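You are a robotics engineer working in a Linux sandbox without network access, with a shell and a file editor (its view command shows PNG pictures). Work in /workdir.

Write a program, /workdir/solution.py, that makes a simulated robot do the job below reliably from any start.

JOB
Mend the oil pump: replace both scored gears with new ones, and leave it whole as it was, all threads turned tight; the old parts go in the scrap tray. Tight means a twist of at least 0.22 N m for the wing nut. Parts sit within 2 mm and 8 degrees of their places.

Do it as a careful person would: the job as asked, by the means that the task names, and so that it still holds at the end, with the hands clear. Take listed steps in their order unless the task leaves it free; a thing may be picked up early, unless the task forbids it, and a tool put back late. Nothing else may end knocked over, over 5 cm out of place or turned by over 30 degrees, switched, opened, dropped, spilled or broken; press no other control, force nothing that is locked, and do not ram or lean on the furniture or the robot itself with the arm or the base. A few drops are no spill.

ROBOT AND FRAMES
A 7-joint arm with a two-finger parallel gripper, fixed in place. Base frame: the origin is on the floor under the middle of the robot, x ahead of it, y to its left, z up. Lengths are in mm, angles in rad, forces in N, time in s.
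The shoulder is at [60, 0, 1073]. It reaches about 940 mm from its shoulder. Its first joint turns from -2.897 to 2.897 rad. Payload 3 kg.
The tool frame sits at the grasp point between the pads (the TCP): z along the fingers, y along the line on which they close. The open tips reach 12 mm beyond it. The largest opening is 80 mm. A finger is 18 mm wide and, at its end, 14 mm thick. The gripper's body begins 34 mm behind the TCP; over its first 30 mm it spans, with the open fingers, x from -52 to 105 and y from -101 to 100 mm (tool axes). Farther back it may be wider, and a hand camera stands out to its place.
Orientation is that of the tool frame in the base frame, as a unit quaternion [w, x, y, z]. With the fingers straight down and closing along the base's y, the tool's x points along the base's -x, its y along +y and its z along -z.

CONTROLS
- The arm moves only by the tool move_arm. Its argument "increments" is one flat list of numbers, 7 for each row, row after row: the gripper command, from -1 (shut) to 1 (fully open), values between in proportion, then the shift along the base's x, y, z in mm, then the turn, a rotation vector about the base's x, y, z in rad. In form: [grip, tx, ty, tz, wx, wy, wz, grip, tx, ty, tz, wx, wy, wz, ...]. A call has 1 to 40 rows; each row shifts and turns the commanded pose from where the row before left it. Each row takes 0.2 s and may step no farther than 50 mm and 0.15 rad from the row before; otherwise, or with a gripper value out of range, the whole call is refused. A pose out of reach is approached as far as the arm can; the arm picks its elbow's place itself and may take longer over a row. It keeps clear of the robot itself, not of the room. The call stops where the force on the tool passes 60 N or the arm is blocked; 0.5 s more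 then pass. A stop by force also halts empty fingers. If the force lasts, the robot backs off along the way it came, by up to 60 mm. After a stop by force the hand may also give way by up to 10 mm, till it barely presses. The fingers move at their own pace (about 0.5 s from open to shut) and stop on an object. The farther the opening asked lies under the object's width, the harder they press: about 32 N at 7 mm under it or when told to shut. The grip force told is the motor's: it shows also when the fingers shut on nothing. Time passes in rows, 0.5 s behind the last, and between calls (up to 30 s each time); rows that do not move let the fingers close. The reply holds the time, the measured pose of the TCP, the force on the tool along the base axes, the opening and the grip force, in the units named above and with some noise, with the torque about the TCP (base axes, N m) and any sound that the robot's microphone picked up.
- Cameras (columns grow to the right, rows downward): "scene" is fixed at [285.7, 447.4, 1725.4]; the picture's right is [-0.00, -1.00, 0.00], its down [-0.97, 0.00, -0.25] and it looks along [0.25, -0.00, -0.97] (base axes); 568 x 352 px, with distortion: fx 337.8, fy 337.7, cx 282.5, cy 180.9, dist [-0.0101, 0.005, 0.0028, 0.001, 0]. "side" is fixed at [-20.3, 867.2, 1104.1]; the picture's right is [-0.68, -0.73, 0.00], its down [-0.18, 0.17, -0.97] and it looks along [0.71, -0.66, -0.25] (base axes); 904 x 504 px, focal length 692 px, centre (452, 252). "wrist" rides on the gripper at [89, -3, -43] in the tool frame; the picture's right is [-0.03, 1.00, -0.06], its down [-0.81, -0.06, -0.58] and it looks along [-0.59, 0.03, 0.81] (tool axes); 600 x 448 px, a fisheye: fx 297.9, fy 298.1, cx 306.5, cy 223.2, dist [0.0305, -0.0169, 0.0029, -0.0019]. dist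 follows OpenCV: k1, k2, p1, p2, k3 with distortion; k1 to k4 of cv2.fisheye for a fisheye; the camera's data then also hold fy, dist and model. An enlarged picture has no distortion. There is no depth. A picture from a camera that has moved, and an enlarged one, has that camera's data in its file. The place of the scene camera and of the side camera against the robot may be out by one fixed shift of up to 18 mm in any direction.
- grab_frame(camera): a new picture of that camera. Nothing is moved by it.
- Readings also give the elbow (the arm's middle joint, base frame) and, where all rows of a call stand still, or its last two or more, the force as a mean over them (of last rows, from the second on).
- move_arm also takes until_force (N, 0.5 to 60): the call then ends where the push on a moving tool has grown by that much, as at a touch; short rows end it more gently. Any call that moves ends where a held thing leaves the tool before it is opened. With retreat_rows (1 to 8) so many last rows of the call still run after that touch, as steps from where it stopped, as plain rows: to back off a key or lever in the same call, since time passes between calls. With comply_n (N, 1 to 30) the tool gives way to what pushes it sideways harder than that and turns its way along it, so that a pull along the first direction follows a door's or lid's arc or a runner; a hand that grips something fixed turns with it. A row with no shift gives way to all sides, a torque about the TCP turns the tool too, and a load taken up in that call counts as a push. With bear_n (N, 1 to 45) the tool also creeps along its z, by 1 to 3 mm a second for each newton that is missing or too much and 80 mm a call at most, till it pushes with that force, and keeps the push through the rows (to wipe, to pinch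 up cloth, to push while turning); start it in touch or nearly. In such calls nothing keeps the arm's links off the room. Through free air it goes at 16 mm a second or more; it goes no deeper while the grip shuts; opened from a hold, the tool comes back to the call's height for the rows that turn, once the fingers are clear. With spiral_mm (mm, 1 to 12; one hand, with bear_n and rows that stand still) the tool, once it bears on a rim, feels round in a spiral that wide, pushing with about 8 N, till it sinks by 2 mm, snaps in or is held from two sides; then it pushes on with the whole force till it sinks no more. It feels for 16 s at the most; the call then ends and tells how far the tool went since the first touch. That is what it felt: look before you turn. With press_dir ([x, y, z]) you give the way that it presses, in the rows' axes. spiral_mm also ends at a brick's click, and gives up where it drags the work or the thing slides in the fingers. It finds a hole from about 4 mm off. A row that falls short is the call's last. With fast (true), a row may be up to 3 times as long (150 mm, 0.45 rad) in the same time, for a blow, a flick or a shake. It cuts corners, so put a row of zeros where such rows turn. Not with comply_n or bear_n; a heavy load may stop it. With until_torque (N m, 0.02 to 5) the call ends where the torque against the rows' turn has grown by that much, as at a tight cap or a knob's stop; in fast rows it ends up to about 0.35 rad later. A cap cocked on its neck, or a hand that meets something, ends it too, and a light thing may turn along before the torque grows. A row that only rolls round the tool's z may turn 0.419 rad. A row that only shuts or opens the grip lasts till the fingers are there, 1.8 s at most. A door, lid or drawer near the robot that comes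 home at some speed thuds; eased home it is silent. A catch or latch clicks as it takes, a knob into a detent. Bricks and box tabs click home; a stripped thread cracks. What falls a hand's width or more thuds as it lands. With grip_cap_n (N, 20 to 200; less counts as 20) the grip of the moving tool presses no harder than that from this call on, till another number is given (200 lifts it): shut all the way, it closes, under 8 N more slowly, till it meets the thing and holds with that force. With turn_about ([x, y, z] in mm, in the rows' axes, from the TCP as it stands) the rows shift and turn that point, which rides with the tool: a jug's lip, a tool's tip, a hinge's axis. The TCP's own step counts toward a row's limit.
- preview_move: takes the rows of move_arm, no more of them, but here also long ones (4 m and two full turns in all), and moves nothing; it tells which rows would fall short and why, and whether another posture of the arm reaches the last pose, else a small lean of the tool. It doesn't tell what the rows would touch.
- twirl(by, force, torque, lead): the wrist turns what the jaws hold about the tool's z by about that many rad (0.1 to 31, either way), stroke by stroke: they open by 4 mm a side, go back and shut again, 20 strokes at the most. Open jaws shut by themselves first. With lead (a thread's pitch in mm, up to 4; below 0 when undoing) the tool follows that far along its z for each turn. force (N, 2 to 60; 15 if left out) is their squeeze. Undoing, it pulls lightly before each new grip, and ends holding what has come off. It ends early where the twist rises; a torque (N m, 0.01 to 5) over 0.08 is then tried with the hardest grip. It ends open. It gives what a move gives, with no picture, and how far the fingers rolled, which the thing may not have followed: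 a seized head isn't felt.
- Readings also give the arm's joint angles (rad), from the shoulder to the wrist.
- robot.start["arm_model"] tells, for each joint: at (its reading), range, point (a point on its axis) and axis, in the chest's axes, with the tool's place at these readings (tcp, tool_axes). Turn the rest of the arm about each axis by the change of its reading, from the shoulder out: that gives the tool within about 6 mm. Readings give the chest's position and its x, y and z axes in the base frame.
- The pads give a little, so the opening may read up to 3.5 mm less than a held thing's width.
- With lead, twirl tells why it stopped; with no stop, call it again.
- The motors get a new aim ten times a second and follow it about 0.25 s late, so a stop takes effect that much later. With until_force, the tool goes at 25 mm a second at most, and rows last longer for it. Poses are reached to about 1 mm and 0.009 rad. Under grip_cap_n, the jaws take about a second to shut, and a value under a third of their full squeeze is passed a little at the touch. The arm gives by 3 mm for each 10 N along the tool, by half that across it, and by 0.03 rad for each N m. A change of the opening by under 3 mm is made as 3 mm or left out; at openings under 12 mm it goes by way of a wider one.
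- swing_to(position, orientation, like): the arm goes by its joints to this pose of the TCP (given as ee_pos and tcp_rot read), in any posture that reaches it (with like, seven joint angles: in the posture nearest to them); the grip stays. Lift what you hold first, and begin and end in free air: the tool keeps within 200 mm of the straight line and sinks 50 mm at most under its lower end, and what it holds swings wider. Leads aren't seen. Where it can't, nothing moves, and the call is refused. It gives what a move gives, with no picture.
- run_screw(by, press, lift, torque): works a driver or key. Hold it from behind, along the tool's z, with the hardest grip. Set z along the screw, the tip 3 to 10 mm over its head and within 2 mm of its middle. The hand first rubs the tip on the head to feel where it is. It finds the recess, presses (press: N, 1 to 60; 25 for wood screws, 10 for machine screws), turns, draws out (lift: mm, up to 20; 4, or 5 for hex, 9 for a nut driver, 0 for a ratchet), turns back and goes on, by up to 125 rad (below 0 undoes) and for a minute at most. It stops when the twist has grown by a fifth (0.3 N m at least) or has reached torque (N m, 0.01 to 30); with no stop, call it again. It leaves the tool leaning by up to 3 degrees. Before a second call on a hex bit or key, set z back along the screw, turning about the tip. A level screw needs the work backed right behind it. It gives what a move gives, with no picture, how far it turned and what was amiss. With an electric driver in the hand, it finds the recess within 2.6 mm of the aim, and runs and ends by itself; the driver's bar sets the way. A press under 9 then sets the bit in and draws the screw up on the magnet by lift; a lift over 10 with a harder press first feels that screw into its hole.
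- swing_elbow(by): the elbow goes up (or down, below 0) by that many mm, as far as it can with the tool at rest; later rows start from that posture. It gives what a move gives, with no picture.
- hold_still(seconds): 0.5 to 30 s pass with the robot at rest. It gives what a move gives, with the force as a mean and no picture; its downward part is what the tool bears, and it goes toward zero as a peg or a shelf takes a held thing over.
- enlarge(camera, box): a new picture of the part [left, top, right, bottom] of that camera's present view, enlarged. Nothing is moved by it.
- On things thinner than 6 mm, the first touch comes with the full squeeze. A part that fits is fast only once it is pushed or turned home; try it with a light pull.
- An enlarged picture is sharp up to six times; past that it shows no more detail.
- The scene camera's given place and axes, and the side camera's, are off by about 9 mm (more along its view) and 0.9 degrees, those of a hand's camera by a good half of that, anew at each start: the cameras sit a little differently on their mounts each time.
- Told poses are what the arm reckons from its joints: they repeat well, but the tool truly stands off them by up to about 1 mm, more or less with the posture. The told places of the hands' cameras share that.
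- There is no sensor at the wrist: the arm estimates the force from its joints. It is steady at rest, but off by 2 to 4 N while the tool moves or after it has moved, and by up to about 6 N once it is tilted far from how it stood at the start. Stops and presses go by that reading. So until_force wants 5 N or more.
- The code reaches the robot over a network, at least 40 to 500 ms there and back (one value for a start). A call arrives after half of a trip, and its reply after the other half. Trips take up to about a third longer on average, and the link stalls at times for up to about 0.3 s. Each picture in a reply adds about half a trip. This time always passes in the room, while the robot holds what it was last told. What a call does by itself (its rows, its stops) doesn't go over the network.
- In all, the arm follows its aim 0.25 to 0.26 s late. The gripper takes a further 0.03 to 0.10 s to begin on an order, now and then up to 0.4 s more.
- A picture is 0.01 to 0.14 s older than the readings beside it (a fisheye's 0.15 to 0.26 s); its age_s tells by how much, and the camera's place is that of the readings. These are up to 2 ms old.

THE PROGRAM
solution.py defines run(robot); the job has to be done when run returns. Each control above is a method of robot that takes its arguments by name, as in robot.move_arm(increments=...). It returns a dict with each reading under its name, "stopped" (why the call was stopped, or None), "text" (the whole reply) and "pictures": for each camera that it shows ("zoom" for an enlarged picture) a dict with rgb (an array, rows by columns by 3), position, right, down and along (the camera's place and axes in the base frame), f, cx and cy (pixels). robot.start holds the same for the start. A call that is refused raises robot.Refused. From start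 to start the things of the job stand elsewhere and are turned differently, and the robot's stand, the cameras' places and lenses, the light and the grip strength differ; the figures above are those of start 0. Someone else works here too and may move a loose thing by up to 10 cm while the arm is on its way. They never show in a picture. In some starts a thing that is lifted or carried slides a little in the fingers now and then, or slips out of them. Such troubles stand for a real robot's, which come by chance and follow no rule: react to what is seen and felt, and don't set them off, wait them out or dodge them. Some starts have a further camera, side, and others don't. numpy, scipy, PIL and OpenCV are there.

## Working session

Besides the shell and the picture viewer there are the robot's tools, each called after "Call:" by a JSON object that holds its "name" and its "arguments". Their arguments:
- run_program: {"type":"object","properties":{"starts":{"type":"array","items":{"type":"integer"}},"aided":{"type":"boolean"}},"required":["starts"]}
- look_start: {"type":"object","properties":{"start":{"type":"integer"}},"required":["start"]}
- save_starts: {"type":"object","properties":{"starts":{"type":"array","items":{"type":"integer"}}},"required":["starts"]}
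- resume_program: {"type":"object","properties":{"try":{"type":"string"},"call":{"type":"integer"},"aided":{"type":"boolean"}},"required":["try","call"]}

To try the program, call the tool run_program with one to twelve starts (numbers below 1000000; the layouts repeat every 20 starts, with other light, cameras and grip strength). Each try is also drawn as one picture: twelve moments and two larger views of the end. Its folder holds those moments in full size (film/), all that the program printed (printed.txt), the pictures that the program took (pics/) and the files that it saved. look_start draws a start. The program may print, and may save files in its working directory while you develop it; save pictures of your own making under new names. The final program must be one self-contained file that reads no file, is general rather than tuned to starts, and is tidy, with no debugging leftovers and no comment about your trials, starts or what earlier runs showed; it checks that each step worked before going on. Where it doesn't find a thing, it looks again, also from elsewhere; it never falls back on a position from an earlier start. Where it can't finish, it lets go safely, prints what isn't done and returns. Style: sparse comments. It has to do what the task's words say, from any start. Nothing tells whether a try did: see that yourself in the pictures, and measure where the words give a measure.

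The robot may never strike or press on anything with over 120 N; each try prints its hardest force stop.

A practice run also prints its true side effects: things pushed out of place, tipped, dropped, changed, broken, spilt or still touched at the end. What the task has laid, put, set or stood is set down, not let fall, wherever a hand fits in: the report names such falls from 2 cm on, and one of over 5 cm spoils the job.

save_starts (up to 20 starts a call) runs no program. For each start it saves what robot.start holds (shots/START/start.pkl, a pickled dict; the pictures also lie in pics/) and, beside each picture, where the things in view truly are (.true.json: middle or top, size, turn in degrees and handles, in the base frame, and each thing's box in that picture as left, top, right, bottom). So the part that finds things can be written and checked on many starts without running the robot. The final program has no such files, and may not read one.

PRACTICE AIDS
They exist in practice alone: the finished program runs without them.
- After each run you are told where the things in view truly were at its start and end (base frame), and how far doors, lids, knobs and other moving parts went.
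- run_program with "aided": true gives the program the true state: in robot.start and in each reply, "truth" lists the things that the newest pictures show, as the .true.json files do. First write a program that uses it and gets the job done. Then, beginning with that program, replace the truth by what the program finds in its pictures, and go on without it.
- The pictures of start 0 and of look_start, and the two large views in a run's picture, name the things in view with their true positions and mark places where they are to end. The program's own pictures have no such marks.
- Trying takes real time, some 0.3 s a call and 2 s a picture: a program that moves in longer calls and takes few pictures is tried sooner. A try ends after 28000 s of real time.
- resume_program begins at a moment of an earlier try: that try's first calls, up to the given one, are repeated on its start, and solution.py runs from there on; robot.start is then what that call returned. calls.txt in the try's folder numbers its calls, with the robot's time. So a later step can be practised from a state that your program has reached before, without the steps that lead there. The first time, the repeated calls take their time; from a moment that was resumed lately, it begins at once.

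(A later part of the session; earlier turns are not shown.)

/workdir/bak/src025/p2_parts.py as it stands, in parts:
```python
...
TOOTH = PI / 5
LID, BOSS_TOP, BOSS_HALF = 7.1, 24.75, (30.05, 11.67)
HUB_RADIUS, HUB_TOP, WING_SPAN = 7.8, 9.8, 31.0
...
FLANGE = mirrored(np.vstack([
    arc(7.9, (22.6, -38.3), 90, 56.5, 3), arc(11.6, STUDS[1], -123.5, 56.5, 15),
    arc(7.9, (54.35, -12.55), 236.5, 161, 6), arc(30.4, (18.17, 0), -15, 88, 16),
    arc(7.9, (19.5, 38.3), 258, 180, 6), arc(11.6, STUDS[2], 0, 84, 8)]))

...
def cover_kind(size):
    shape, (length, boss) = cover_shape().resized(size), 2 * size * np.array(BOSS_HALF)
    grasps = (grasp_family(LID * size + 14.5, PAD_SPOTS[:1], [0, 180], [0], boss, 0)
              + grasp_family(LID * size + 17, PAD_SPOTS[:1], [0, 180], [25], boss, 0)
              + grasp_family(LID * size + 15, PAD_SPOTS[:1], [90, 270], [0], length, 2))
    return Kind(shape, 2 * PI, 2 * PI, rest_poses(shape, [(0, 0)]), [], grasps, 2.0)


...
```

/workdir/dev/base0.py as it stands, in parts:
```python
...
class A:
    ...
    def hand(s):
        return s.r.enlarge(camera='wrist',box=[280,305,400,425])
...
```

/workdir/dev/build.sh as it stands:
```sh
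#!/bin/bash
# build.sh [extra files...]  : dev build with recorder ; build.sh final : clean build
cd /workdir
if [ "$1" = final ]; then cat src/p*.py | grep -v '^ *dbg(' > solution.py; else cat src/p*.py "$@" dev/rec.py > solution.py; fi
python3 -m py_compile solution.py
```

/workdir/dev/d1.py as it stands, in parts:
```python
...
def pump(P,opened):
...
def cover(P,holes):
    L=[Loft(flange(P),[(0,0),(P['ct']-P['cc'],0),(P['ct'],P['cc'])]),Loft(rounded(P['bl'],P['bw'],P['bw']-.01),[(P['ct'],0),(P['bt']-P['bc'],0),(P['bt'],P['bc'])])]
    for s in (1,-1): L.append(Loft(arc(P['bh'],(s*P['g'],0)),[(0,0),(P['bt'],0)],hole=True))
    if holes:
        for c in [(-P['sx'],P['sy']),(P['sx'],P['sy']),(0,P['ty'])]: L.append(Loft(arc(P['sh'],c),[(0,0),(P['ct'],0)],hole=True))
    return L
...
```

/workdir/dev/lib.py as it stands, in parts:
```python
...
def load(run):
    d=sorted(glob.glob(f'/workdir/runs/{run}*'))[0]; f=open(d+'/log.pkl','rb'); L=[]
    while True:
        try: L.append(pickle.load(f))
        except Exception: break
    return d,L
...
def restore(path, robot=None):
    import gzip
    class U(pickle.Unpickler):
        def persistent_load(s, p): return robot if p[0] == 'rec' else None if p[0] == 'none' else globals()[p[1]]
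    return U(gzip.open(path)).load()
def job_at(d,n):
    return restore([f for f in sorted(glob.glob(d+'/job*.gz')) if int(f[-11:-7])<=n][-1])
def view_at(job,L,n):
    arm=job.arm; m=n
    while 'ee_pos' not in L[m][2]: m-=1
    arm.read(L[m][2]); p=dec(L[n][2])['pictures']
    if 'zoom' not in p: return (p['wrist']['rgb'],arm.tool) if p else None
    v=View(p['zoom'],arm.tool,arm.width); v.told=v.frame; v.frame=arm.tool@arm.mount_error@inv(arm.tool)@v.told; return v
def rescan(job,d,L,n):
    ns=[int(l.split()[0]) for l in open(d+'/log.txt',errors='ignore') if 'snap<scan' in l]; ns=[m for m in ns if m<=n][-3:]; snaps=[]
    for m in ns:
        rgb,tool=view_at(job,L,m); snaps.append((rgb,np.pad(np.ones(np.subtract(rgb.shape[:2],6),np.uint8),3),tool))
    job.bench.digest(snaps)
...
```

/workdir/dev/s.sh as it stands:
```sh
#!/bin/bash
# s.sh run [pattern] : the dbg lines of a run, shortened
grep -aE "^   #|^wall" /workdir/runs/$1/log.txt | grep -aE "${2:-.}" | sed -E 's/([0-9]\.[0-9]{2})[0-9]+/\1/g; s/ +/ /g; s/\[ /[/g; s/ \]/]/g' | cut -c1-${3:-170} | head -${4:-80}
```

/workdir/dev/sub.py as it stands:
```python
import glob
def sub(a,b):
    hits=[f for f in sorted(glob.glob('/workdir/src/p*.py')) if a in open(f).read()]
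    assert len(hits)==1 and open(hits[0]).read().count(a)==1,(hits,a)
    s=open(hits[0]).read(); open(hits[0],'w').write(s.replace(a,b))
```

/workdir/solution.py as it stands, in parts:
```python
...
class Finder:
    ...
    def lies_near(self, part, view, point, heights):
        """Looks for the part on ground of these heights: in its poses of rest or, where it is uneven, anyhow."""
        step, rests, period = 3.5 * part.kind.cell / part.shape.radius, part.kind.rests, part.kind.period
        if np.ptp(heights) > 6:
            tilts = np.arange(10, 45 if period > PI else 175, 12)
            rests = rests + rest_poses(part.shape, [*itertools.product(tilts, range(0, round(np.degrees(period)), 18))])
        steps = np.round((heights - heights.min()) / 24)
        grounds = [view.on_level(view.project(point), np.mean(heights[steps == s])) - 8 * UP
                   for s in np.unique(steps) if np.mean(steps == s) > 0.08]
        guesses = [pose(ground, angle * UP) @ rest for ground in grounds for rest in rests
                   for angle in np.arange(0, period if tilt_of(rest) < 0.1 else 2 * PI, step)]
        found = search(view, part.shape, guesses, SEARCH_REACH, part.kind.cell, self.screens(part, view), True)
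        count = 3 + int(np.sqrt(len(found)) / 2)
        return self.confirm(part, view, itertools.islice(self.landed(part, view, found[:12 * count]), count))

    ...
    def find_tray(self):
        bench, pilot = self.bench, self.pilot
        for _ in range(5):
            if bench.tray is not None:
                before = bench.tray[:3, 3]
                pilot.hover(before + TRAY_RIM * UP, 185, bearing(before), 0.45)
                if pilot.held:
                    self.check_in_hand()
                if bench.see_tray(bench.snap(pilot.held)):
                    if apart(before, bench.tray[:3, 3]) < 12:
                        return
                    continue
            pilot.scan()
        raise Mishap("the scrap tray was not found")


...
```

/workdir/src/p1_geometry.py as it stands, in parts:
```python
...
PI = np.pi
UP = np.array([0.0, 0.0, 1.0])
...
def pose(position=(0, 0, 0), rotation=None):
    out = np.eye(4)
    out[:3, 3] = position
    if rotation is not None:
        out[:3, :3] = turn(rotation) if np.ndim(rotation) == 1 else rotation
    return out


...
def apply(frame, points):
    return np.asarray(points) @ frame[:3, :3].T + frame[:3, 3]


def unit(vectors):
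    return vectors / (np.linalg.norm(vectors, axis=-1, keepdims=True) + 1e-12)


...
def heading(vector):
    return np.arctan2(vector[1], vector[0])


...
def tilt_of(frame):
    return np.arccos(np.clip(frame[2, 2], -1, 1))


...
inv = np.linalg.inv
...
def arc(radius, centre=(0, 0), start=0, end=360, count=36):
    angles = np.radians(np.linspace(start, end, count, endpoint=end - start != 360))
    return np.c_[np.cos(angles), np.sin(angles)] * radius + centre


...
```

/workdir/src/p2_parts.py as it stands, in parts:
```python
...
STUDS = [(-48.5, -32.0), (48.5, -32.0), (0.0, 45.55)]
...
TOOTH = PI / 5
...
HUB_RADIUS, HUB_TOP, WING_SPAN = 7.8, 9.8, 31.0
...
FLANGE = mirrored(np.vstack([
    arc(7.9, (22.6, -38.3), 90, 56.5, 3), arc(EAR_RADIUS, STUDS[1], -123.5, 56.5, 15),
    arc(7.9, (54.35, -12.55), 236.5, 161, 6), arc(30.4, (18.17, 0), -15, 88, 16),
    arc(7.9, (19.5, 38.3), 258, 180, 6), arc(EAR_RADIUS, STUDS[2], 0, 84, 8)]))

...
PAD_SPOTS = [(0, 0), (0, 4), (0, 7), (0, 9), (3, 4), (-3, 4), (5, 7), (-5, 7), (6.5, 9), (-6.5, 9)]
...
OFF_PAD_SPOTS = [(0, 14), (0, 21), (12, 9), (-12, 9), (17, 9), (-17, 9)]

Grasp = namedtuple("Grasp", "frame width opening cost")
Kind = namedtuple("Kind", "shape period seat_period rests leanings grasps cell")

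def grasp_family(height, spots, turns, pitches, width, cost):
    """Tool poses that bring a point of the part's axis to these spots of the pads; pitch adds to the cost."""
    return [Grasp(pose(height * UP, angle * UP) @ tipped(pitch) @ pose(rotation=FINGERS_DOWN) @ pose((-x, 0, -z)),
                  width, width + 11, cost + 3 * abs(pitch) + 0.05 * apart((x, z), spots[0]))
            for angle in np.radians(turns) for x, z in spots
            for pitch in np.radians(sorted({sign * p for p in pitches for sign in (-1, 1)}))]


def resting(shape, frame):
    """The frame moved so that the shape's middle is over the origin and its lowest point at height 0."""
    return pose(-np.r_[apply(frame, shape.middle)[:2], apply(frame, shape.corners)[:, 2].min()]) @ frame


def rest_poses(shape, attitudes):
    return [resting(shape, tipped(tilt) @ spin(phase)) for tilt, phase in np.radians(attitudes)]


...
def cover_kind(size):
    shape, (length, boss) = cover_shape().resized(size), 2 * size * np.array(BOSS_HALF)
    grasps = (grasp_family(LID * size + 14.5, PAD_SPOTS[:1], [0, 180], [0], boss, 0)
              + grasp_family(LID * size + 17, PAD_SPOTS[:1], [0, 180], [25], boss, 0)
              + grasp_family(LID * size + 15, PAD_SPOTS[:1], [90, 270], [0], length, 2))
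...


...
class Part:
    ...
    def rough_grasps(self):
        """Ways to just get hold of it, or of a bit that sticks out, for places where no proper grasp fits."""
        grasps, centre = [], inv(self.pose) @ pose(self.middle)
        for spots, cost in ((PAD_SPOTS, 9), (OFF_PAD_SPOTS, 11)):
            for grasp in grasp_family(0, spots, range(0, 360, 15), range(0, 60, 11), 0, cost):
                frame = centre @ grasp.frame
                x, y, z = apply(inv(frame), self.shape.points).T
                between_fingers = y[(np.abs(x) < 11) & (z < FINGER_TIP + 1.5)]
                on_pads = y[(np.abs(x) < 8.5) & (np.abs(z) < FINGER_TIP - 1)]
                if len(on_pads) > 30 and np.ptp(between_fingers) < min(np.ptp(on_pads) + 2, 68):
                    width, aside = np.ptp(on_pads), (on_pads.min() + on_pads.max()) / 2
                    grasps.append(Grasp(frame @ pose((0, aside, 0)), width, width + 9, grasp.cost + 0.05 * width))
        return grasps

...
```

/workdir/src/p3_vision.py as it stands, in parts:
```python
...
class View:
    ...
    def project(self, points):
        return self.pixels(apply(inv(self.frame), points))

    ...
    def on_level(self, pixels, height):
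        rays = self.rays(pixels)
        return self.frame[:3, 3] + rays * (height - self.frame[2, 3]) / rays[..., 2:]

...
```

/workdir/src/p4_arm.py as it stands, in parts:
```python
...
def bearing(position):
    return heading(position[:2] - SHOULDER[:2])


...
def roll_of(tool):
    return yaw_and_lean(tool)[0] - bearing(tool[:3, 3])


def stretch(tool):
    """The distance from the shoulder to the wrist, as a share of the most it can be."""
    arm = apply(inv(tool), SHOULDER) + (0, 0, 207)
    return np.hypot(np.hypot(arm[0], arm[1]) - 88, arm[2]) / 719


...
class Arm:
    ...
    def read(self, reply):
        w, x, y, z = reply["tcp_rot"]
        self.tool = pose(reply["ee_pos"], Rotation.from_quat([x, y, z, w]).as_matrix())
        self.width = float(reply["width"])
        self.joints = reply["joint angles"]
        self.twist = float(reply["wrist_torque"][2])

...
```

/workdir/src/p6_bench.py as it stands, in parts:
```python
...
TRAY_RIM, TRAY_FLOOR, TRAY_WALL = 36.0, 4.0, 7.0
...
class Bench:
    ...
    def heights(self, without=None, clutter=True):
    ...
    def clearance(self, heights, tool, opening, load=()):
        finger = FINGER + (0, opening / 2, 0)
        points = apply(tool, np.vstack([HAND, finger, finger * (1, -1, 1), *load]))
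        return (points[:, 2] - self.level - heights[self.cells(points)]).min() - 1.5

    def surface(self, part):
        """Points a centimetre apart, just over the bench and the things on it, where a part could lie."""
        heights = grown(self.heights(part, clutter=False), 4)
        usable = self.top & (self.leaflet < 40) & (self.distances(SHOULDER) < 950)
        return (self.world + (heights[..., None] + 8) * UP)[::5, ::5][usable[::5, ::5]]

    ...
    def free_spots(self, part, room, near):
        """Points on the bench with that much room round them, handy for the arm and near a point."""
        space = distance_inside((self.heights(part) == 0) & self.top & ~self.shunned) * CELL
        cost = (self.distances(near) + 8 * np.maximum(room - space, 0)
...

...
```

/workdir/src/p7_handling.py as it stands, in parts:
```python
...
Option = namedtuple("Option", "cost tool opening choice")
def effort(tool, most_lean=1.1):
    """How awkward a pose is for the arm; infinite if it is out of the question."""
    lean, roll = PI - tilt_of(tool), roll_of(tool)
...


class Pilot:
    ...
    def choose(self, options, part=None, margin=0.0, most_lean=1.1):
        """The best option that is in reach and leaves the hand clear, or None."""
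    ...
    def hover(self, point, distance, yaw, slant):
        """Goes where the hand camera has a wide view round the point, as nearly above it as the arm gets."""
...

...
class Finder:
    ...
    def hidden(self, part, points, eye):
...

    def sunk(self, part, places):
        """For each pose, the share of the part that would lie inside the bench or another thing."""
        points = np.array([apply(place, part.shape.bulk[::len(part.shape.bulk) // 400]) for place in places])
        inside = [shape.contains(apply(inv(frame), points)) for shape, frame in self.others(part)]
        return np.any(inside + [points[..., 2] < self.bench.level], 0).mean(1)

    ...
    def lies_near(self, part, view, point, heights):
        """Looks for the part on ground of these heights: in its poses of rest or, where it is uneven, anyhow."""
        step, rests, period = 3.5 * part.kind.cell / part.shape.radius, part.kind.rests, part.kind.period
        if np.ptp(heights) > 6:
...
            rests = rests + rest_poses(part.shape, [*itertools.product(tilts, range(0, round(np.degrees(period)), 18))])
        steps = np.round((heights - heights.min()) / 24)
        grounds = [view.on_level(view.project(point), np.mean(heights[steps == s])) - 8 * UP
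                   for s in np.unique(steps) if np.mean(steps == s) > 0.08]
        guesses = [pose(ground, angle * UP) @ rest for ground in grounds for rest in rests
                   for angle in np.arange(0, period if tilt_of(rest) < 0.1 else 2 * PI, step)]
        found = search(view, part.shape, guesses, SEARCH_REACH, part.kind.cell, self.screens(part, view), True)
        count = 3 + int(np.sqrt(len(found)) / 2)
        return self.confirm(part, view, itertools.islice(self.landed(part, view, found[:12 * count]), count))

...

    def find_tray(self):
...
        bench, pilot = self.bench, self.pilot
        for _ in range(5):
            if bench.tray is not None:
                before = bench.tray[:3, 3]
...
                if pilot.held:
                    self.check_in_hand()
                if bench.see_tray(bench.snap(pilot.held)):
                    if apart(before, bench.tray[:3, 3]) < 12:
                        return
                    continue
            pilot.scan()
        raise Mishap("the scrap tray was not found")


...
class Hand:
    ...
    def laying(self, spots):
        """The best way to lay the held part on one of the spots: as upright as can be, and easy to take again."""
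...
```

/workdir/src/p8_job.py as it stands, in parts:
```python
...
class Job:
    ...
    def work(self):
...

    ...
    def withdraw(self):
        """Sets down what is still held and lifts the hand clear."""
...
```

```bash
cd /workdir && grep -c EAR_SPOTS src/p2_parts.py; cat > /tmp/e.py <<'E'
exec(open('/workdir/dev/sub.py').read())
sub('''    def find_tray(self):
''','''    def find_tray(self):
        """Looks at the tray from beside it, so that a held part does not hang high over it."""
''')
sub('''                pilot.hover(before + TRAY_RIM * UP, 185, bearing(before), 0.45)
''','''                beside = before + 130 * unit(bench.pump[:3, 3] - before)
                pilot.hover(beside + TRAY_RIM * UP, 190, heading(bench.pump[:3, 1]), 0.6)
''')
sub('''OFF_PAD_SPOTS = ''','''EAR_SPOTS = [(0, 7), (0, 9), (4, 9), (-4, 9)]
OFF_PAD_SPOTS = ''')
sub('''    return Kind(shape, 2 * PI, 2 * PI, rest_poses(shape, [(0, 0)]), [], grasps, 2.0)
''','''    # Upside down, it is taken slantwise by an ear and stood on its far edge, from where it tips right side up.
    leanings = []
    for stud in STUDS:
        ear = pose(size * np.r_[stud, LID / 2], heading(stud) * UP)
        grasps += [grasp._replace(frame=ear @ grasp.frame)
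                   for grasp in grasp_family(0, EAR_SPOTS, [0, 180], [120, 130, 175], 2 * EAR_RADIUS * size, 0)
                   if grasp.frame[0, 2] < 0]
        leanings += rest_poses(shape, [(tilt, 180 - np.degrees(heading(stud))) for tilt in (59, 69)])
    return Kind(shape, 2 * PI, 2 * PI, rest_poses(shape, [(0, 0), (151, 90), (180, 0)]), leanings, grasps, 2.0)
''')
sub("LID, BOSS_TOP, BOSS_HALF = 7.1, 24.75, (30.05, 11.67)","LID, EAR_RADIUS, BOSS_TOP, BOSS_HALF = 7.1, 11.6, 24.75, (30.05, 11.67)")
sub("arc(11.6, STUDS[1]","arc(EAR_RADIUS, STUDS[1]")
sub("arc(11.6, STUDS[2]","arc(EAR_RADIUS, STUDS[2]")
sub("tilts = np.arange(10, 45 if period > PI else 175, 12)","tilts = [tilt for tilt in range(10, 175, 12) if period <= PI or abs(tilt - 90) > 50]")
E
python3 /tmp/e.py
cat > dev/t2.py <<'E'
exec(open('/workdir/dev/lib.py').read())
d,L=load('025_start321'); job=job_at(d,370); job.pilot.held=None
_d=dbg; dbg=lambda *a:None; rescan(job,d,L,374); dbg=_d
B=job.bench; g=job.cover; g.kind=cover_kind(job.size); F=job.finder
for r in g.kind.rests:
    P=apply(r,g.shape.corners); print(np.degrees(tilt_of(r)).round(), np.unique((g.shape.corners[P[:,2]<0.8]/8).round()*8,axis=0).tolist()[:6])
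v=view_at(job,L,374); v2=view_at(job,L,377); F.inspect=lambda *a,**k: v2
S=B.surface(g); point=v.on_level(v.size/2,B.level+12); eye=v.frame[:3,3]
seen=(np.abs(v.project(S)-v.project(point)).max(1)<40*v.f/np.linalg.norm(S-eye,axis=1))&~F.hidden(g,S,eye)
t=time.process_time(); F.lies_near(g,v,point,S[seen,2]); print('t',time.process_time()-t)
job.arm.reaches=lambda *a: True
best=job.pilot.choose([Option(gr.cost,g.pose@gr.frame,gr.opening,gr) for gr in g.kind.grasps+g.rough_grasps()],g)
print(best.cost,np.degrees(PI-tilt_of(best.tool)),stretch(best.tool),roll_of(best.tool),best.choice.frame[:3,3])
job.pilot.held,job.pilot.in_hand=g,inv(best.choice.frame); job.hand.as_taken=resting(g.shape,g.pose); job.arm.width=23
job.hand.laying(B.free_spots(g,g.shape.radius/2+55,g.middle))
E
python3 dev/t2.py
```

```text
0
0.0 [[-64.0, -32.0, 0.0], [-56.0, -40.0, 0.0], [-56.0, -32.0, 0.0], [-56.0, -24.0, 0.0], [-48.0, -40.0, 0.0], [-48.0, -16.0, 0.0]]
151.0 [[-56.0, -40.0, 8.0], [-48.0, -40.0, 8.0], [-24.0, -8.0, 24.0], [-16.0, -8.0, 24.0], [16.0, -8.0, 24.0], [24.0, -8.0, 24.0]]
180.0 [[-32.0, -0.0, 24.0], [-24.0, -8.0, 24.0], [-24.0, 8.0, 24.0], [-16.0, -8.0, 24.0], [-16.0, 8.0, 24.0], [16.0, -8.0, 24.0]]
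# spot cover 0.71 [710.87 461.54 749.14] 178.4 [0.04]
# colour 0.034138521070272196
# confirm cover 0.71 [-116.65   61.36   24.15] 179.7 121.6 [0.01]
t 21.49005699Traceback (most recent call last):
  File "/workdir/dev/t2.py", line 13, in <module>
    print(best.cost,np.degrees(PI-tilt_of(best.tool)),stretch(best.tool),roll_of(best.tool),best.choice.frame[:3,3])
          ^^^^^^^^^
AttributeError: 'NoneType' object has no attribute 'cost'
```

```bash
cd /workdir && python3 - <<'E'
s=open('dev/t2.py').read()
s=s.replace("t=time.process_time(); F.lies_near(g,v,point,S[seen,2]); print('t',time.process_time()-t)","F.lies_near(g,v,point,np.array([B.level+8]))\nH=B.heights(g); H0=B.heights(g,False)\nfor gr in g.kind.grasps[8:]:\n    t=g.pose@gr.frame\n    if abs(gr.cost/3-np.radians(round(np.degrees(gr.cost/3))))<1e-6: print(gr.frame[:2,3].round(),'lean %.0f str %.3f roll %.1f clr %.0f %.0f flat %.0f'%(np.degrees(PI-tilt_of(t)),stretch(t),roll_of(t),B.clearance(H,t,gr.opening),B.clearance(H0,t,gr.opening),B.clearance(0*H,t,gr.opening)))\nprint(len(g.rough_grasps()))")
s=s.replace("for r in g.kind.rests:\n","for r in []:\n")
open('dev/t2.py','w').write(s)
E
python3 dev/t2.py 2>&1 | head -23 | tail -20
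```

```text
[-54. -36.] lean 60 str 0.803 roll 0.0 clr -79 -79 flat -43
[-53. -35.] lean 50 str 0.790 roll 0.0 clr -61 -61 flat -25
[-49. -33.] lean 5 str 0.884 roll 0.0 clr -49 -49 flat 13
[-49. -33.] lean 5 str 0.884 roll 3.2 clr -49 -49 flat 13
[-53. -35.] lean 50 str 0.790 roll 3.2 clr -53 -53 flat 9
[-54. -36.] lean 60 str 0.803 roll 3.2 clr -53 -53 flat -2
[ 54. -36.] lean 60 str 1.180 roll -2.0 clr -87 -87 flat -42
[ 53. -35.] lean 50 str 1.151 roll -2.0 clr -74 -74 flat -24
[ 49. -33.] lean 5 str 1.029 roll -2.0 clr -31 -31 flat 13
[ 49. -33.] lean 5 str 1.029 roll 1.1 clr -31 -31 flat 13
[ 53. -35.] lean 50 str 1.151 roll 1.1 clr -74 -74 flat 9
[ 54. -36.] lean 60 str 1.180 roll 1.1 clr -87 -87 flat -1
[ 0. 52.] lean 60 str 1.243 roll 2.3 clr -183 -183 flat -42
[ 0. 51.] lean 50 str 1.207 roll 2.3 clr -125 -125 flat -24
[ 0. 46.] lean 5 str 1.041 roll 2.2 clr -30 -30 flat 13
[ 0. 46.] lean 5 str 1.041 roll -0.9 clr -30 -30 flat 13
[ 0. 51.] lean 50 str 1.207 roll -0.9 clr -125 -125 flat 9
[ 0. 52.] lean 60 str 1.243 roll -0.9 clr -183 -183 flat -1
28
Traceback (most recent call last):
```

```bash
cd /workdir && grep -c 'handles' src/p2_parts.py; cat > /tmp/e.py <<'E'
exec(open('/workdir/dev/sub.py').read())
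sub('"shape period seat_period rests leanings grasps cell")','"shape period seat_period rests leanings grasps cell handles", defaults=[()])')
sub('''    leanings = []
    for stud in STUDS:
        ear = pose(size * np.r_[stud, LID / 2], heading(stud) * UP)
        grasps += [grasp._replace(frame=ear @ grasp.frame)
                   for grasp in grasp_family(0, EAR_SPOTS, [0, 180], [120, 130, 175], 2 * EAR_RADIUS * size, 0)
                   if grasp.frame[0, 2] < 0]
        leanings += rest_poses(shape, [(tilt, 180 - np.degrees(heading(stud))) for tilt in (59, 69)])
    return Kind(shape, 2 * PI, 2 * PI, rest_poses(shape, [(0, 0), (151, 90), (180, 0)]), leanings, grasps, 2.0)
''','''    ears = [size * np.r_[stud, LID / 2] for stud in STUDS]
    grasps += [grasp._replace(frame=pose(ear, heading(ear) * UP) @ grasp.frame)
               for grasp in grasp_family(0, EAR_SPOTS, [0, 180], [123, 130], 2 * EAR_RADIUS * size, 0)
               for ear in ears if grasp.frame[0, 2] < 0]
    rests = rest_poses(shape, [(0, 0), (151, 90), (180, 0)])
    leanings = rest_poses(shape, [(tilt, 180 - np.degrees(heading(ear))) for tilt in (61, 68) for ear in ears])
    return Kind(shape, 2 * PI, 2 * PI, rests, leanings, grasps, 2.0, ears)
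''')
sub('''        grasps, centre = [], inv(self.pose) @ pose(self.middle)
        for spots, cost in ((PAD_SPOTS, 9), (OFF_PAD_SPOTS, 11)):
            for grasp in grasp_family(0, spots, range(0, 360, 15), range(0, 60, 11), 0, cost):
''','''        middle, grasps = self.shape.middle, []
        sites = [(middle, PAD_SPOTS, 9), (middle, OFF_PAD_SPOTS, 11)]
        for point, spots, cost in sites + [(handle, PAD_SPOTS, 11) for handle in self.kind.handles]:
            centre = inv(self.pose) @ pose(apply(self.pose, point))
            for grasp in grasp_family(0, spots, range(0, 360, 15), range(0, 60, 11), 0, cost):
''')
E
python3 /tmp/e.py; python3 - <<'E'
s=open('/workdir/dev/t2.py').read()
s=s.replace("for gr in g.kind.grasps[8:]:","for gr in []:").replace("print(len(g.rough_grasps()))","R=[(B.clearance(H,g.pose@r.frame,r.opening),r.cost,r.width) for r in g.rough_grasps() if effort(g.pose@r.frame)<np.inf]; print(len(R),np.array(sorted(R)[-3:]))")
open('/workdir/dev/t2.py','w').write(s)
E
python3 dev/t2.py 2>&1 | tail -8
```

```text
0
# spot cover 0.71 [710.43 461.4  749.86] 179.4 [0.03]
# colour 0.03421080109308095
# confirm cover 0.71 [-116.65   61.36   24.15] 179.7 121.6 [0.01]
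294 [[-7.15 14.33 23.37]
 [-4.65 14.45 23.36]
 [-4.49 13.93 24.52]]
13.933182334599769 22.000000000000007 0.9669216626920725 0.8776196355161593 [ 51.55 -32.44  -7.2 ]
# laying cover 180.0 22.0 -0.03787613794412126 0.7935455582406494
```

```bash
cd /workdir && cat > dev/resume321.py <<'E'

def run(robot):
    job = restore('/workdir/runs/025_start321/job0345.pkl.gz', robot)
    arm = job.arm; arm.read(robot.start); arm.aim = arm.tool.copy(); arm.opening = 0
    job.cover.kind = cover_kind(job.size)
    job.cover.pose = arm.tool @ inv(job.cover.kind.grasps[0].frame)
    try:
        job.work()
    except Trouble as t:
        print("Stopped", t)
    job.withdraw()
E
dev/build.sh dev/resume321.py
```

```text
(no output)
```

Call:
{"name": "resume_program", "arguments": {"try": "025_start321", "call": 362, "aided": true}}

```text
start 321: the program ran to its end; ended at 1778 s after 765 calls; force stops 0; side effects: none; picture: runs/027_start321/film.png
truly, at the start (base frame, mm): new gear middle [640.0, 444.0, 771.0], turned 7.0 degrees; new gear middle [554.0, 393.0, 771.0], turned 90.0 degrees; pump cover middle [737.0, 338.0, 815.0], turned -50.0 degrees; wing nut middle [675.0, 351.0, 820.0], turned -50.0 degrees; wing nut middle [738.0, 276.0, 821.0], turned 69.0 degrees; wing nut middle [767.0, 364.0, 820.0], turned -50.0 degrees; scored gear middle [720.0, 348.0, 798.0], turned -50.0 degrees; scored gear middle [743.0, 320.0, 798.0], turned -32.0 degrees; scrap tray top [925.0, 131.0, 744.0], turned -59.0 degrees
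truly, at the end (base frame, mm): new gear middle [720.0, 348.0, 798.0], turned -14.0 degrees; new gear middle [743.0, 320.0, 798.0], turned 112.0 degrees; pump cover middle [737.0, 338.0, 815.0], turned -50.0 degrees; wing nut middle [675.0, 351.0, 820.0], turned -144.0 degrees; wing nut middle [738.0, 276.0, 820.0], turned 25.0 degrees; wing nut middle [767.0, 364.0, 820.0], turned -159.0 degrees; scored gear middle [901.0, 158.0, 770.0], turned -119.0 degrees; scored gear middle [935.0, 99.0, 770.0], turned -75.0 degrees; scrap tray top [925.0, 131.0, 744.0], turned -59.0 degrees; scrap tray middle [925.0, 131.0, 757.0], turned -59.0 degrees; leaflet middle [903.0, 506.0, 879.0], turned -55.0 degrees
Setback: the wing nut is no longer where it was.
Setback: the wing nut slipped out of the fingers.
```

```bash
cd /workdir; cp -r src bak/src027; dev/s.sh 027_start321 'cover' 110 22
```

```text
 # STEP take off the cover 0
 # spot cover 0.11 [623.11 421.17 863.18] 0.9 [0.]
 # spot cover 0.72 [710.29 461.04 749.97] 179.1 [0.03]
 # confirm cover 0.73 [-116.54 61.33 24.4] 179.9 121.7 [0.01]
 # grasp cover 13.93 22.0 0.87 0.96
 # laying cover 180.0 22.0 -0.03 0.79
 # in hand cover 4 0.39 [-9.05 2.88 -1.07] [-6.77 2.39 -8.35]
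 # spot cover 0.71 [474.48 493.73 750.99] 179.4 [0.01]
 # confirm cover 0.68 [-293.6 -91. 24.42] 179.6 65.7 [0.01]
 # grasp cover 6.44 57.0 1.86 0.75
 # laying cover 61.0 62.0 0.47 0.59
 # in hand cover 4 0.65 [3.64 -9.37 3.34] [7.53 0.64 -3.87]
 # laying cover 68.0 56.0 0.74 0.64
 # in hand cover 4 0.6 [0.21 0.36 0.01] [-0.1 0.11 0.16]
 # spot cover 0.13 [473.79 489.91 790.84] 67.4 [0.03]
 # spot cover 0.75 [462.24 459.44 751.17] 0.5 [0.14]
 # confirm cover 0.73 [-262.43 -124.73 -0.25] 0.1 92.6 [0.01]
 # STEP put the cover back 246
 # spot cover 0.78 [462.39 459.55 751.53] 0.3 [0.12]
 # confirm cover 0.72 [-262.32 -124.67 0.01] 0.1 92.7 [0.01]
 # grasp cover 0.0 0.0 -0.09 0.74
 # in hand cover 1 0.71 [-0.18 -0.11 -0.13] [0.13 -0.38 0.02]
```

```bash
cd /workdir && cat > /tmp/e.py <<'E'
exec(open('/workdir/dev/sub.py').read())
sub("[points[..., 2] < self.bench.level]","[points[..., 2] < self.bench.level - 1]")
E
python3 /tmp/e.py; dev/build.sh final && python3 dev/lint.py; dev/build.sh; rm -rf runs/026_* runs/022_start1[01][0-5]*
```

```text
[] 1808
```

Call:
{"name": "run_program", "arguments": {"starts": [400,401,402,403,404,405,406,407,408,409,410,411]}}

```text
start 400: the program ran to its end; ended at 1271 s after 852 calls; force stops 0; side effects: none; picture: runs/028_start400/film.png
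truly, at the start (base frame, mm): new gear middle [400.0, 470.0, 771.0], turned 60.0 degrees; new gear middle [569.0, 472.0, 760.0], turned -131.0 degrees; pump cover middle [619.0, 347.0, 816.0], turned -49.0 degrees; wing nut middle [557.0, 358.0, 821.0], turned -49.0 degrees; wing nut middle [622.0, 283.0, 821.0], turned 151.0 degrees; wing nut middle [649.0, 373.0, 822.0], turned 23.0 degrees; scored gear middle [602.0, 356.0, 798.0], turned -49.0 degrees; scored gear middle [626.0, 328.0, 798.0], turned -31.0 degrees; scrap tray top [810.0, 146.0, 744.0], turned -65.0 degrees
truly, at the end (base frame, mm): new gear middle [626.0, 328.0, 798.0], turned 77.0 degrees; new gear middle [603.0, 356.0, 798.0], turned -49.0 degrees; pump cover middle [620.0, 347.0, 816.0], turned -49.0 degrees; wing nut middle [557.0, 358.0, 821.0], turned -163.0 degrees; wing nut middle [622.0, 283.0, 821.0], turned -163.0 degrees; wing nut middle [649.0, 373.0, 821.0], turned -174.0 degrees; scored gear middle [786.0, 167.0, 775.0], turned -96.0 degrees; scored gear middle [809.0, 109.0, 775.0], turned -36.0 degrees; scrap tray top [810.0, 146.0, 744.0], turned -65.0 degrees; scrap tray middle [810.0, 146.0, 758.0], turned -65.0 degrees
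The pump is mended.

start 401: the program ran to its end; ended at 1451 s after 922 calls; force stops 0; side effects: none; picture: runs/028_start401/film.png
truly, at the start (base frame, mm): new gear middle [640.0, 444.0, 771.0], turned 7.0 degrees; new gear middle [554.0, 393.0, 771.0], turned 90.0 degrees; pump cover middle [737.0, 338.0, 815.0], turned -50.0 degrees; wing nut middle [675.0, 351.0, 820.0], turned -50.0 degrees; wing nut middle [738.0, 276.0, 821.0], turned 69.0 degrees; wing nut middle [767.0, 364.0, 820.0], turned -50.0 degrees; scrap tray top [925.0, 131.0, 744.0], turned -59.0 degrees
truly, at the end (base frame, mm): new gear middle [720.0, 348.0, 798.0], turned 94.0 degrees; new gear middle [743.0, 321.0, 798.0], turned 148.0 degrees; pump cover middle [737.0, 339.0, 815.0], turned -50.0 degrees; wing nut middle [675.0, 351.0, 820.0], turned -142.0 degrees; wing nut middle [738.0, 276.0, 820.0], turned -149.0 degrees; wing nut middle [767.0, 364.0, 820.0], turned -146.0 degrees; scored gear middle [903.0, 153.0, 770.0], turned -119.0 degrees; scored gear middle [933.0, 96.0, 770.0], turned -75.0 degrees; scrap tray top [926.0, 131.0, 744.0], turned -58.0 degrees; scrap tray middle [926.0, 131.0, 757.0], turned -58.0 degrees; leaflet middle [903.0, 506.0, 879.0], turned -55.0 degrees
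Setback: the new gear is no longer where it was.
The pump is mended.

start 402: the program ran to its end; ended at 2026 s after 1015 calls; force stops 0; side effects: none; picture: runs/028_start402/film.png
truly, at the start (base frame, mm): new gear middle [231.0, 548.0, 768.0], turned -177.0 degrees; new gear middle [435.0, 675.0, 768.0], turned 180.0 degrees; pump cover middle [518.0, 386.0, 810.0], turned -40.0 degrees; wing nut middle [459.0, 387.0, 815.0], turned -143.0 degrees; wing nut middle [531.0, 328.0, 814.0], turned -40.0 degrees; wing nut middle [542.0, 415.0, 815.0], turned -123.0 degrees; scrap tray top [721.0, 220.0, 743.0], turned -49.0 degrees
truly, at the end (base frame, mm): new gear middle [501.0, 392.0, 794.0], turned 141.0 degrees; new gear middle [527.0, 371.0, 794.0], turned 51.0 degrees; pump cover middle [519.0, 387.0, 810.0], turned -39.0 degrees; wing nut middle [459.0, 387.0, 814.0], turned -144.0 degrees; wing nut middle [531.0, 328.0, 814.0], turned -154.0 degrees; wing nut middle [542.0, 415.0, 814.0], turned -152.0 degrees; scored gear middle [692.0, 232.0, 771.0], turned -96.0 degrees; scored gear middle [751.0, 204.0, 771.0], turned -30.0 degrees; scrap tray top [721.0, 220.0, 743.0], turned -49.0 degrees; scrap tray middle [721.0, 220.0, 756.0], turned -49.0 degrees; leaflet middle [737.0, 586.0, 872.0], turned -28.0 degrees
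Setback: the new gear slipped out of the fingers.
The pump is mended.

start 403: the program ran to its end; ended at 1524 s after 910 calls; force stops 0; side effects: none; picture: runs/028_start403/film.png
truly, at the start (base frame, mm): new gear middle [433.0, 607.0, 776.0], turned 62.0 degrees; new gear middle [629.0, 562.0, 776.0], turned -4.0 degrees; pump cover middle [667.0, 415.0, 819.0], turned -42.0 degrees; wing nut middle [607.0, 419.0, 825.0], turned -16.0 degrees; wing nut middle [677.0, 356.0, 823.0], turned -42.0 degrees; wing nut middle [693.0, 443.0, 824.0], turned -42.0 degrees; scrap tray top [881.0, 225.0, 752.0], turned -44.0 degrees
truly, at the end (base frame, mm): new gear middle [676.0, 399.0, 803.0], turned 83.0 degrees; new gear middle [650.0, 422.0, 803.0], turned -6.0 degrees; pump cover middle [668.0, 415.0, 819.0], turned -42.0 degrees; wing nut middle [607.0, 419.0, 823.0], turned -37.0 degrees; wing nut middle [677.0, 356.0, 823.0], turned -39.0 degrees; wing nut middle [693.0, 443.0, 823.0], turned -38.0 degrees; scored gear middle [865.0, 230.0, 776.0], turned -119.0 degrees; scored gear middle [903.0, 183.0, 776.0], turned -16.0 degrees; scrap tray top [883.0, 226.0, 752.0], turned -43.0 degrees; scrap tray middle [883.0, 226.0, 766.0], turned -43.0 degrees; leaflet middle [918.0, 536.0, 878.0], turned -41.0 degrees
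The pump is mended.

start 404: the program ran to its end; ended at 1509 s after 949 calls; force stops 0; side effects: none; picture: runs/028_start404/film.png
truly, at the start (base frame, mm): new gear middle [494.0, 639.0, 777.0], turned 158.0 degrees; new gear middle [417.0, 400.0, 777.0], turned 155.0 degrees; pump cover middle [574.0, 394.0, 820.0], turned -44.0 degrees; wing nut middle [514.0, 399.0, 826.0], turned -29.0 degrees; wing nut middle [582.0, 334.0, 825.0], turned -176.0 degrees; wing nut middle [600.0, 421.0, 826.0], turned 82.0 degrees; scored gear middle [557.0, 401.0, 804.0], turned -44.0 degrees; scored gear middle [582.0, 377.0, 804.0], turned -26.0 degrees; scrap tray top [770.0, 206.0, 752.0], turned -29.0 degrees
truly, at the end (base frame, mm): new gear middle [557.0, 401.0, 804.0], turned 136.0 degrees; new gear middle [582.0, 377.0, 804.0], turned -170.0 degrees; pump cover middle [575.0, 394.0, 820.0], turned -44.0 degrees; wing nut middle [514.0, 399.0, 824.0], turned -112.0 degrees; wing nut middle [582.0, 334.0, 824.0], turned -113.0 degrees; wing nut middle [600.0, 421.0, 824.0], turned -113.0 degrees; scored gear middle [731.0, 214.0, 781.0], turned -111.0 degrees; scored gear middle [787.0, 183.0, 781.0], turned -30.0 degrees; scrap tray top [770.0, 206.0, 752.0], turned -29.0 degrees; scrap tray middle [770.0, 206.0, 764.0], turned -29.0 degrees; leaflet middle [752.0, 614.0, 871.0], turned -41.0 degrees
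Setback: the cover is no longer where it was.
The pump is mended.

start 405: the program ran to its end; ended at 1384 s after 912 calls; force stops 0; side effects: none; picture: runs/028_start405/film.png
truly, at the start (base frame, mm): new gear middle [570.0, 699.0, 765.0], turned -76.0 degrees; new gear middle [383.0, 717.0, 765.0], turned 12.0 degrees; pump cover middle [631.0, 479.0, 809.0], turned -43.0 degrees; wing nut middle [570.0, 484.0, 813.0], turned -43.0 degrees; wing nut middle [639.0, 419.0, 813.0], turned -43.0 degrees; wing nut middle [657.0, 507.0, 813.0], turned -43.0 degrees; scored gear middle [613.0, 486.0, 792.0], turned -43.0 degrees; scored gear middle [639.0, 463.0, 792.0], turned -25.0 degrees; scrap tray top [826.0, 321.0, 740.0], turned -54.0 degrees
truly, at the end (base frame, mm): new gear middle [639.0, 463.0, 792.0], turned -26.0 degrees; new gear middle [614.0, 486.0, 792.0], turned -6.0 degrees; pump cover middle [631.0, 480.0, 809.0], turned -43.0 degrees; wing nut middle [570.0, 484.0, 813.0], turned -28.0 degrees; wing nut middle [639.0, 419.0, 813.0], turned -38.0 degrees; wing nut middle [657.0, 507.0, 813.0], turned -36.0 degrees; scored gear middle [801.0, 331.0, 765.0], turned -103.0 degrees; scored gear middle [830.0, 279.0, 765.0], turned -60.0 degrees; scrap tray top [826.0, 322.0, 740.0], turned -54.0 degrees; scrap tray middle [826.0, 322.0, 755.0], turned -54.0 degrees; leaflet middle [841.0, 698.0, 868.0], turned -35.0 degrees
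Setback: the wing nut slipped out of the fingers.
The pump is mended.

start 406: the program ran to its end; ended at 1956 s after 1002 calls; force stops 0; side effects: none; picture: runs/028_start406/film.png
truly, at the start (base frame, mm): new gear middle [459.0, 216.0, 770.0], turned 66.0 degrees; new gear middle [415.0, 483.0, 770.0], turned 88.0 degrees; pump cover middle [517.0, 352.0, 815.0], turned -47.0 degrees; wing nut middle [455.0, 361.0, 821.0], turned 141.0 degrees; wing nut middle [522.0, 289.0, 821.0], turned 42.0 degrees; wing nut middle [546.0, 380.0, 822.0], turned -130.0 degrees; scored gear middle [500.0, 361.0, 798.0], turned -47.0 degrees; scored gear middle [525.0, 335.0, 798.0], turned -29.0 degrees; scrap tray top [731.0, 147.0, 744.0], turned -53.0 degrees; scrap tray middle [731.0, 147.0, 757.0], turned -53.0 degrees
truly, at the end (base frame, mm): new gear middle [500.0, 361.0, 798.0], turned 62.0 degrees; new gear middle [525.0, 334.0, 798.0], turned 115.0 degrees; pump cover middle [518.0, 352.0, 815.0], turned -47.0 degrees; wing nut middle [455.0, 361.0, 820.0], turned -47.0 degrees; wing nut middle [522.0, 289.0, 820.0], turned -52.0 degrees; wing nut middle [546.0, 380.0, 820.0], turned -52.0 degrees; scored gear middle [698.0, 162.0, 774.0], turned -96.0 degrees; scored gear middle [740.0, 111.0, 764.0], turned -135.0 degrees; scrap tray top [731.0, 147.0, 744.0], turned -53.0 degrees; scrap tray middle [731.0, 147.0, 757.0], turned -53.0 degrees
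Setback: the scored gear slipped out of the fingers.
The pump is mended.

start 407: the program ran to its end; ended at 1650 s after 898 calls; force stops 0; side effects: none; picture: runs/028_start407/film.png
truly, at the start (base frame, mm): new gear middle [508.0, 272.0, 764.0], turned -67.0 degrees; new gear middle [606.0, 482.0, 764.0], turned -134.0 degrees; pump cover middle [602.0, 363.0, 809.0], turned -41.0 degrees; wing nut middle [539.0, 365.0, 813.0], turned -41.0 degrees; wing nut middle [613.0, 301.0, 815.0], turned 166.0 degrees; wing nut middle [628.0, 392.0, 814.0], turned 122.0 degrees; scored gear middle [584.0, 369.0, 791.0], turned -41.0 degrees; scored gear middle [611.0, 346.0, 791.0], turned -23.0 degrees; scrap tray top [823.0, 196.0, 737.0], turned -49.0 degrees
truly, at the end (base frame, mm): new gear middle [611.0, 345.0, 791.0], turned 13.0 degrees; new gear middle [584.0, 369.0, 791.0], turned -149.0 degrees; pump cover middle [603.0, 362.0, 809.0], turned -42.0 degrees; wing nut middle [539.0, 365.0, 813.0], turned -91.0 degrees; wing nut middle [613.0, 301.0, 813.0], turned -99.0 degrees; wing nut middle [628.0, 392.0, 813.0], turned -89.0 degrees; scored gear middle [796.0, 208.0, 768.0], turned -111.0 degrees; scored gear middle [819.0, 162.0, 768.0], turned -6.0 degrees; scrap tray top [823.0, 196.0, 737.0], turned -49.0 degrees; scrap tray middle [823.0, 196.0, 750.0], turned -49.0 degrees
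The pump is mended.

start 408: the program ran to its end; ended at 1480 s after 955 calls; force stops 0; side effects: none; picture: runs/028_start408/film.png
truly, at the start (base frame, mm): new gear middle [310.0, 771.0, 766.0], turned -110.0 degrees; new gear middle [392.0, 413.0, 766.0], turned 56.0 degrees; pump cover middle [527.0, 418.0, 810.0], turned -43.0 degrees; wing nut middle [465.0, 422.0, 815.0], turned -43.0 degrees; wing nut middle [536.0, 356.0, 817.0], turned -11.0 degrees; wing nut middle [554.0, 446.0, 816.0], turned 17.0 degrees; scored gear middle [510.0, 425.0, 793.0], turned -43.0 degrees; scored gear middle [536.0, 401.0, 793.0], turned -25.0 degrees; scrap tray top [733.0, 239.0, 739.0], turned -60.0 degrees; scrap tray middle [733.0, 239.0, 752.0], turned -60.0 degrees
truly, at the end (base frame, mm): new gear middle [536.0, 401.0, 793.0], turned -61.0 degrees; new gear middle [510.0, 425.0, 793.0], turned 66.0 degrees; pump cover middle [527.0, 418.0, 810.0], turned -43.0 degrees; wing nut middle [465.0, 422.0, 815.0], turned 153.0 degrees; wing nut middle [536.0, 356.0, 815.0], turned -29.0 degrees; wing nut middle [554.0, 446.0, 815.0], turned -32.0 degrees; scored gear middle [717.0, 254.0, 770.0], turned -75.0 degrees; scored gear middle [758.0, 218.0, 770.0], turned -51.0 degrees; scrap tray top [734.0, 239.0, 739.0], turned -60.0 degrees; scrap tray middle [734.0, 239.0, 752.0], turned -60.0 degrees
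The pump is mended.

start 409: the program ran to its end; ended at 1662 s after 986 calls; force stops 0; side effects: none; picture: runs/028_start409/film.png
truly, at the start (base frame, mm): new gear middle [411.0, 650.0, 762.0], turned 175.0 degrees; new gear middle [568.0, 492.0, 762.0], turned 22.0 degrees; pump cover middle [519.0, 356.0, 805.0], turned -49.0 degrees; wing nut middle [459.0, 367.0, 809.0], turned -49.0 degrees; wing nut middle [521.0, 296.0, 812.0], turned 56.0 degrees; wing nut middle [547.0, 381.0, 809.0], turned -49.0 degrees; scored gear middle [502.0, 365.0, 788.0], turned -49.0 degrees; scored gear middle [525.0, 339.0, 788.0], turned -31.0 degrees; scrap tray top [729.0, 183.0, 737.0], turned -45.0 degrees
truly, at the end (base frame, mm): new gear middle [525.0, 339.0, 788.0], turned -175.0 degrees; new gear middle [502.0, 365.0, 788.0], turned 23.0 degrees; pump cover middle [519.0, 357.0, 805.0], turned -49.0 degrees; wing nut middle [459.0, 367.0, 809.0], turned -46.0 degrees; wing nut middle [521.0, 296.0, 809.0], turned -41.0 degrees; wing nut middle [547.0, 381.0, 809.0], turned -48.0 degrees; scored gear middle [701.0, 200.0, 766.0], turned -74.0 degrees; scored gear middle [747.0, 154.0, 766.0], turned -51.0 degrees; scrap tray top [729.0, 183.0, 737.0], turned -45.0 degrees; scrap tray middle [729.0, 183.0, 751.0], turned -45.0 degrees
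The pump is mended.

start 410: the program ran to its end; ended at 1547 s after 952 calls; force stops 0; side effects: none; picture: runs/028_start410/film.png
truly, at the start (base frame, mm): new gear middle [294.0, 466.0, 762.0], turned -37.0 degrees; new gear middle [339.0, 374.0, 762.0], turned 142.0 degrees; pump cover middle [507.0, 390.0, 807.0], turned -40.0 degrees; wing nut middle [443.0, 392.0, 814.0], turned 83.0 degrees; wing nut middle [519.0, 328.0, 813.0], turned -46.0 degrees; wing nut middle [533.0, 421.0, 814.0], turned -179.0 degrees; scored gear middle [489.0, 397.0, 790.0], turned -40.0 degrees; scored gear middle [516.0, 373.0, 790.0], turned -22.0 degrees; scrap tray top [745.0, 220.0, 735.0], turned -38.0 degrees
truly, at the end (base frame, mm): new gear middle [489.0, 397.0, 790.0], turned -76.0 degrees; new gear middle [517.0, 374.0, 790.0], turned 158.0 degrees; pump cover middle [507.0, 391.0, 807.0], turned -40.0 degrees; wing nut middle [443.0, 392.0, 812.0], turned -50.0 degrees; wing nut middle [519.0, 328.0, 812.0], turned -57.0 degrees; wing nut middle [533.0, 421.0, 812.0], turned -58.0 degrees; scored gear middle [717.0, 235.0, 766.0], turned -81.0 degrees; scored gear middle [765.0, 194.0, 766.0], turned -30.0 degrees; scrap tray top [745.0, 220.0, 735.0], turned -38.0 degrees; scrap tray middle [745.0, 220.0, 748.0], turned -38.0 degrees
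The pump is mended.

start 411: the program ran to its end; ended at 1297 s after 853 calls; force stops 0; side effects: none; picture: runs/028_start411/film.png
truly, at the start (base frame, mm): new gear middle [521.0, 225.0, 778.0], turned -171.0 degrees; new gear middle [690.0, 555.0, 778.0], turned 21.0 degrees; pump cover middle [667.0, 259.0, 821.0], turned -52.0 degrees; wing nut middle [608.0, 272.0, 827.0], turned -143.0 degrees; wing nut middle [667.0, 198.0, 827.0], turned -157.0 degrees; wing nut middle [697.0, 282.0, 828.0], turned 108.0 degrees; scored gear middle [651.0, 268.0, 805.0], turned -52.0 degrees; scored gear middle [673.0, 241.0, 805.0], turned -34.0 degrees; scrap tray top [856.0, 47.0, 753.0], turned -34.0 degrees
truly, at the end (base frame, mm): new gear middle [652.0, 268.0, 805.0], turned -160.0 degrees; new gear middle [673.0, 241.0, 805.0], turned 146.0 degrees; pump cover middle [668.0, 259.0, 821.0], turned -51.0 degrees; wing nut middle [608.0, 272.0, 826.0], turned -176.0 degrees; wing nut middle [667.0, 198.0, 826.0], turned 178.0 degrees; wing nut middle [697.0, 282.0, 826.0], turned 176.0 degrees; scored gear middle [818.0, 56.0, 782.0], turned -126.0 degrees; scored gear middle [873.0, 20.0, 778.0], turned -30.0 degrees; scrap tray top [856.0, 47.0, 753.0], turned -34.0 degrees; scrap tray middle [856.0, 47.0, 766.0], turned -34.0 degrees; leaflet middle [904.0, 355.0, 888.0], turned -61.0 degrees
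Setback: the new gear is no longer where it was.
The pump is mended.
```

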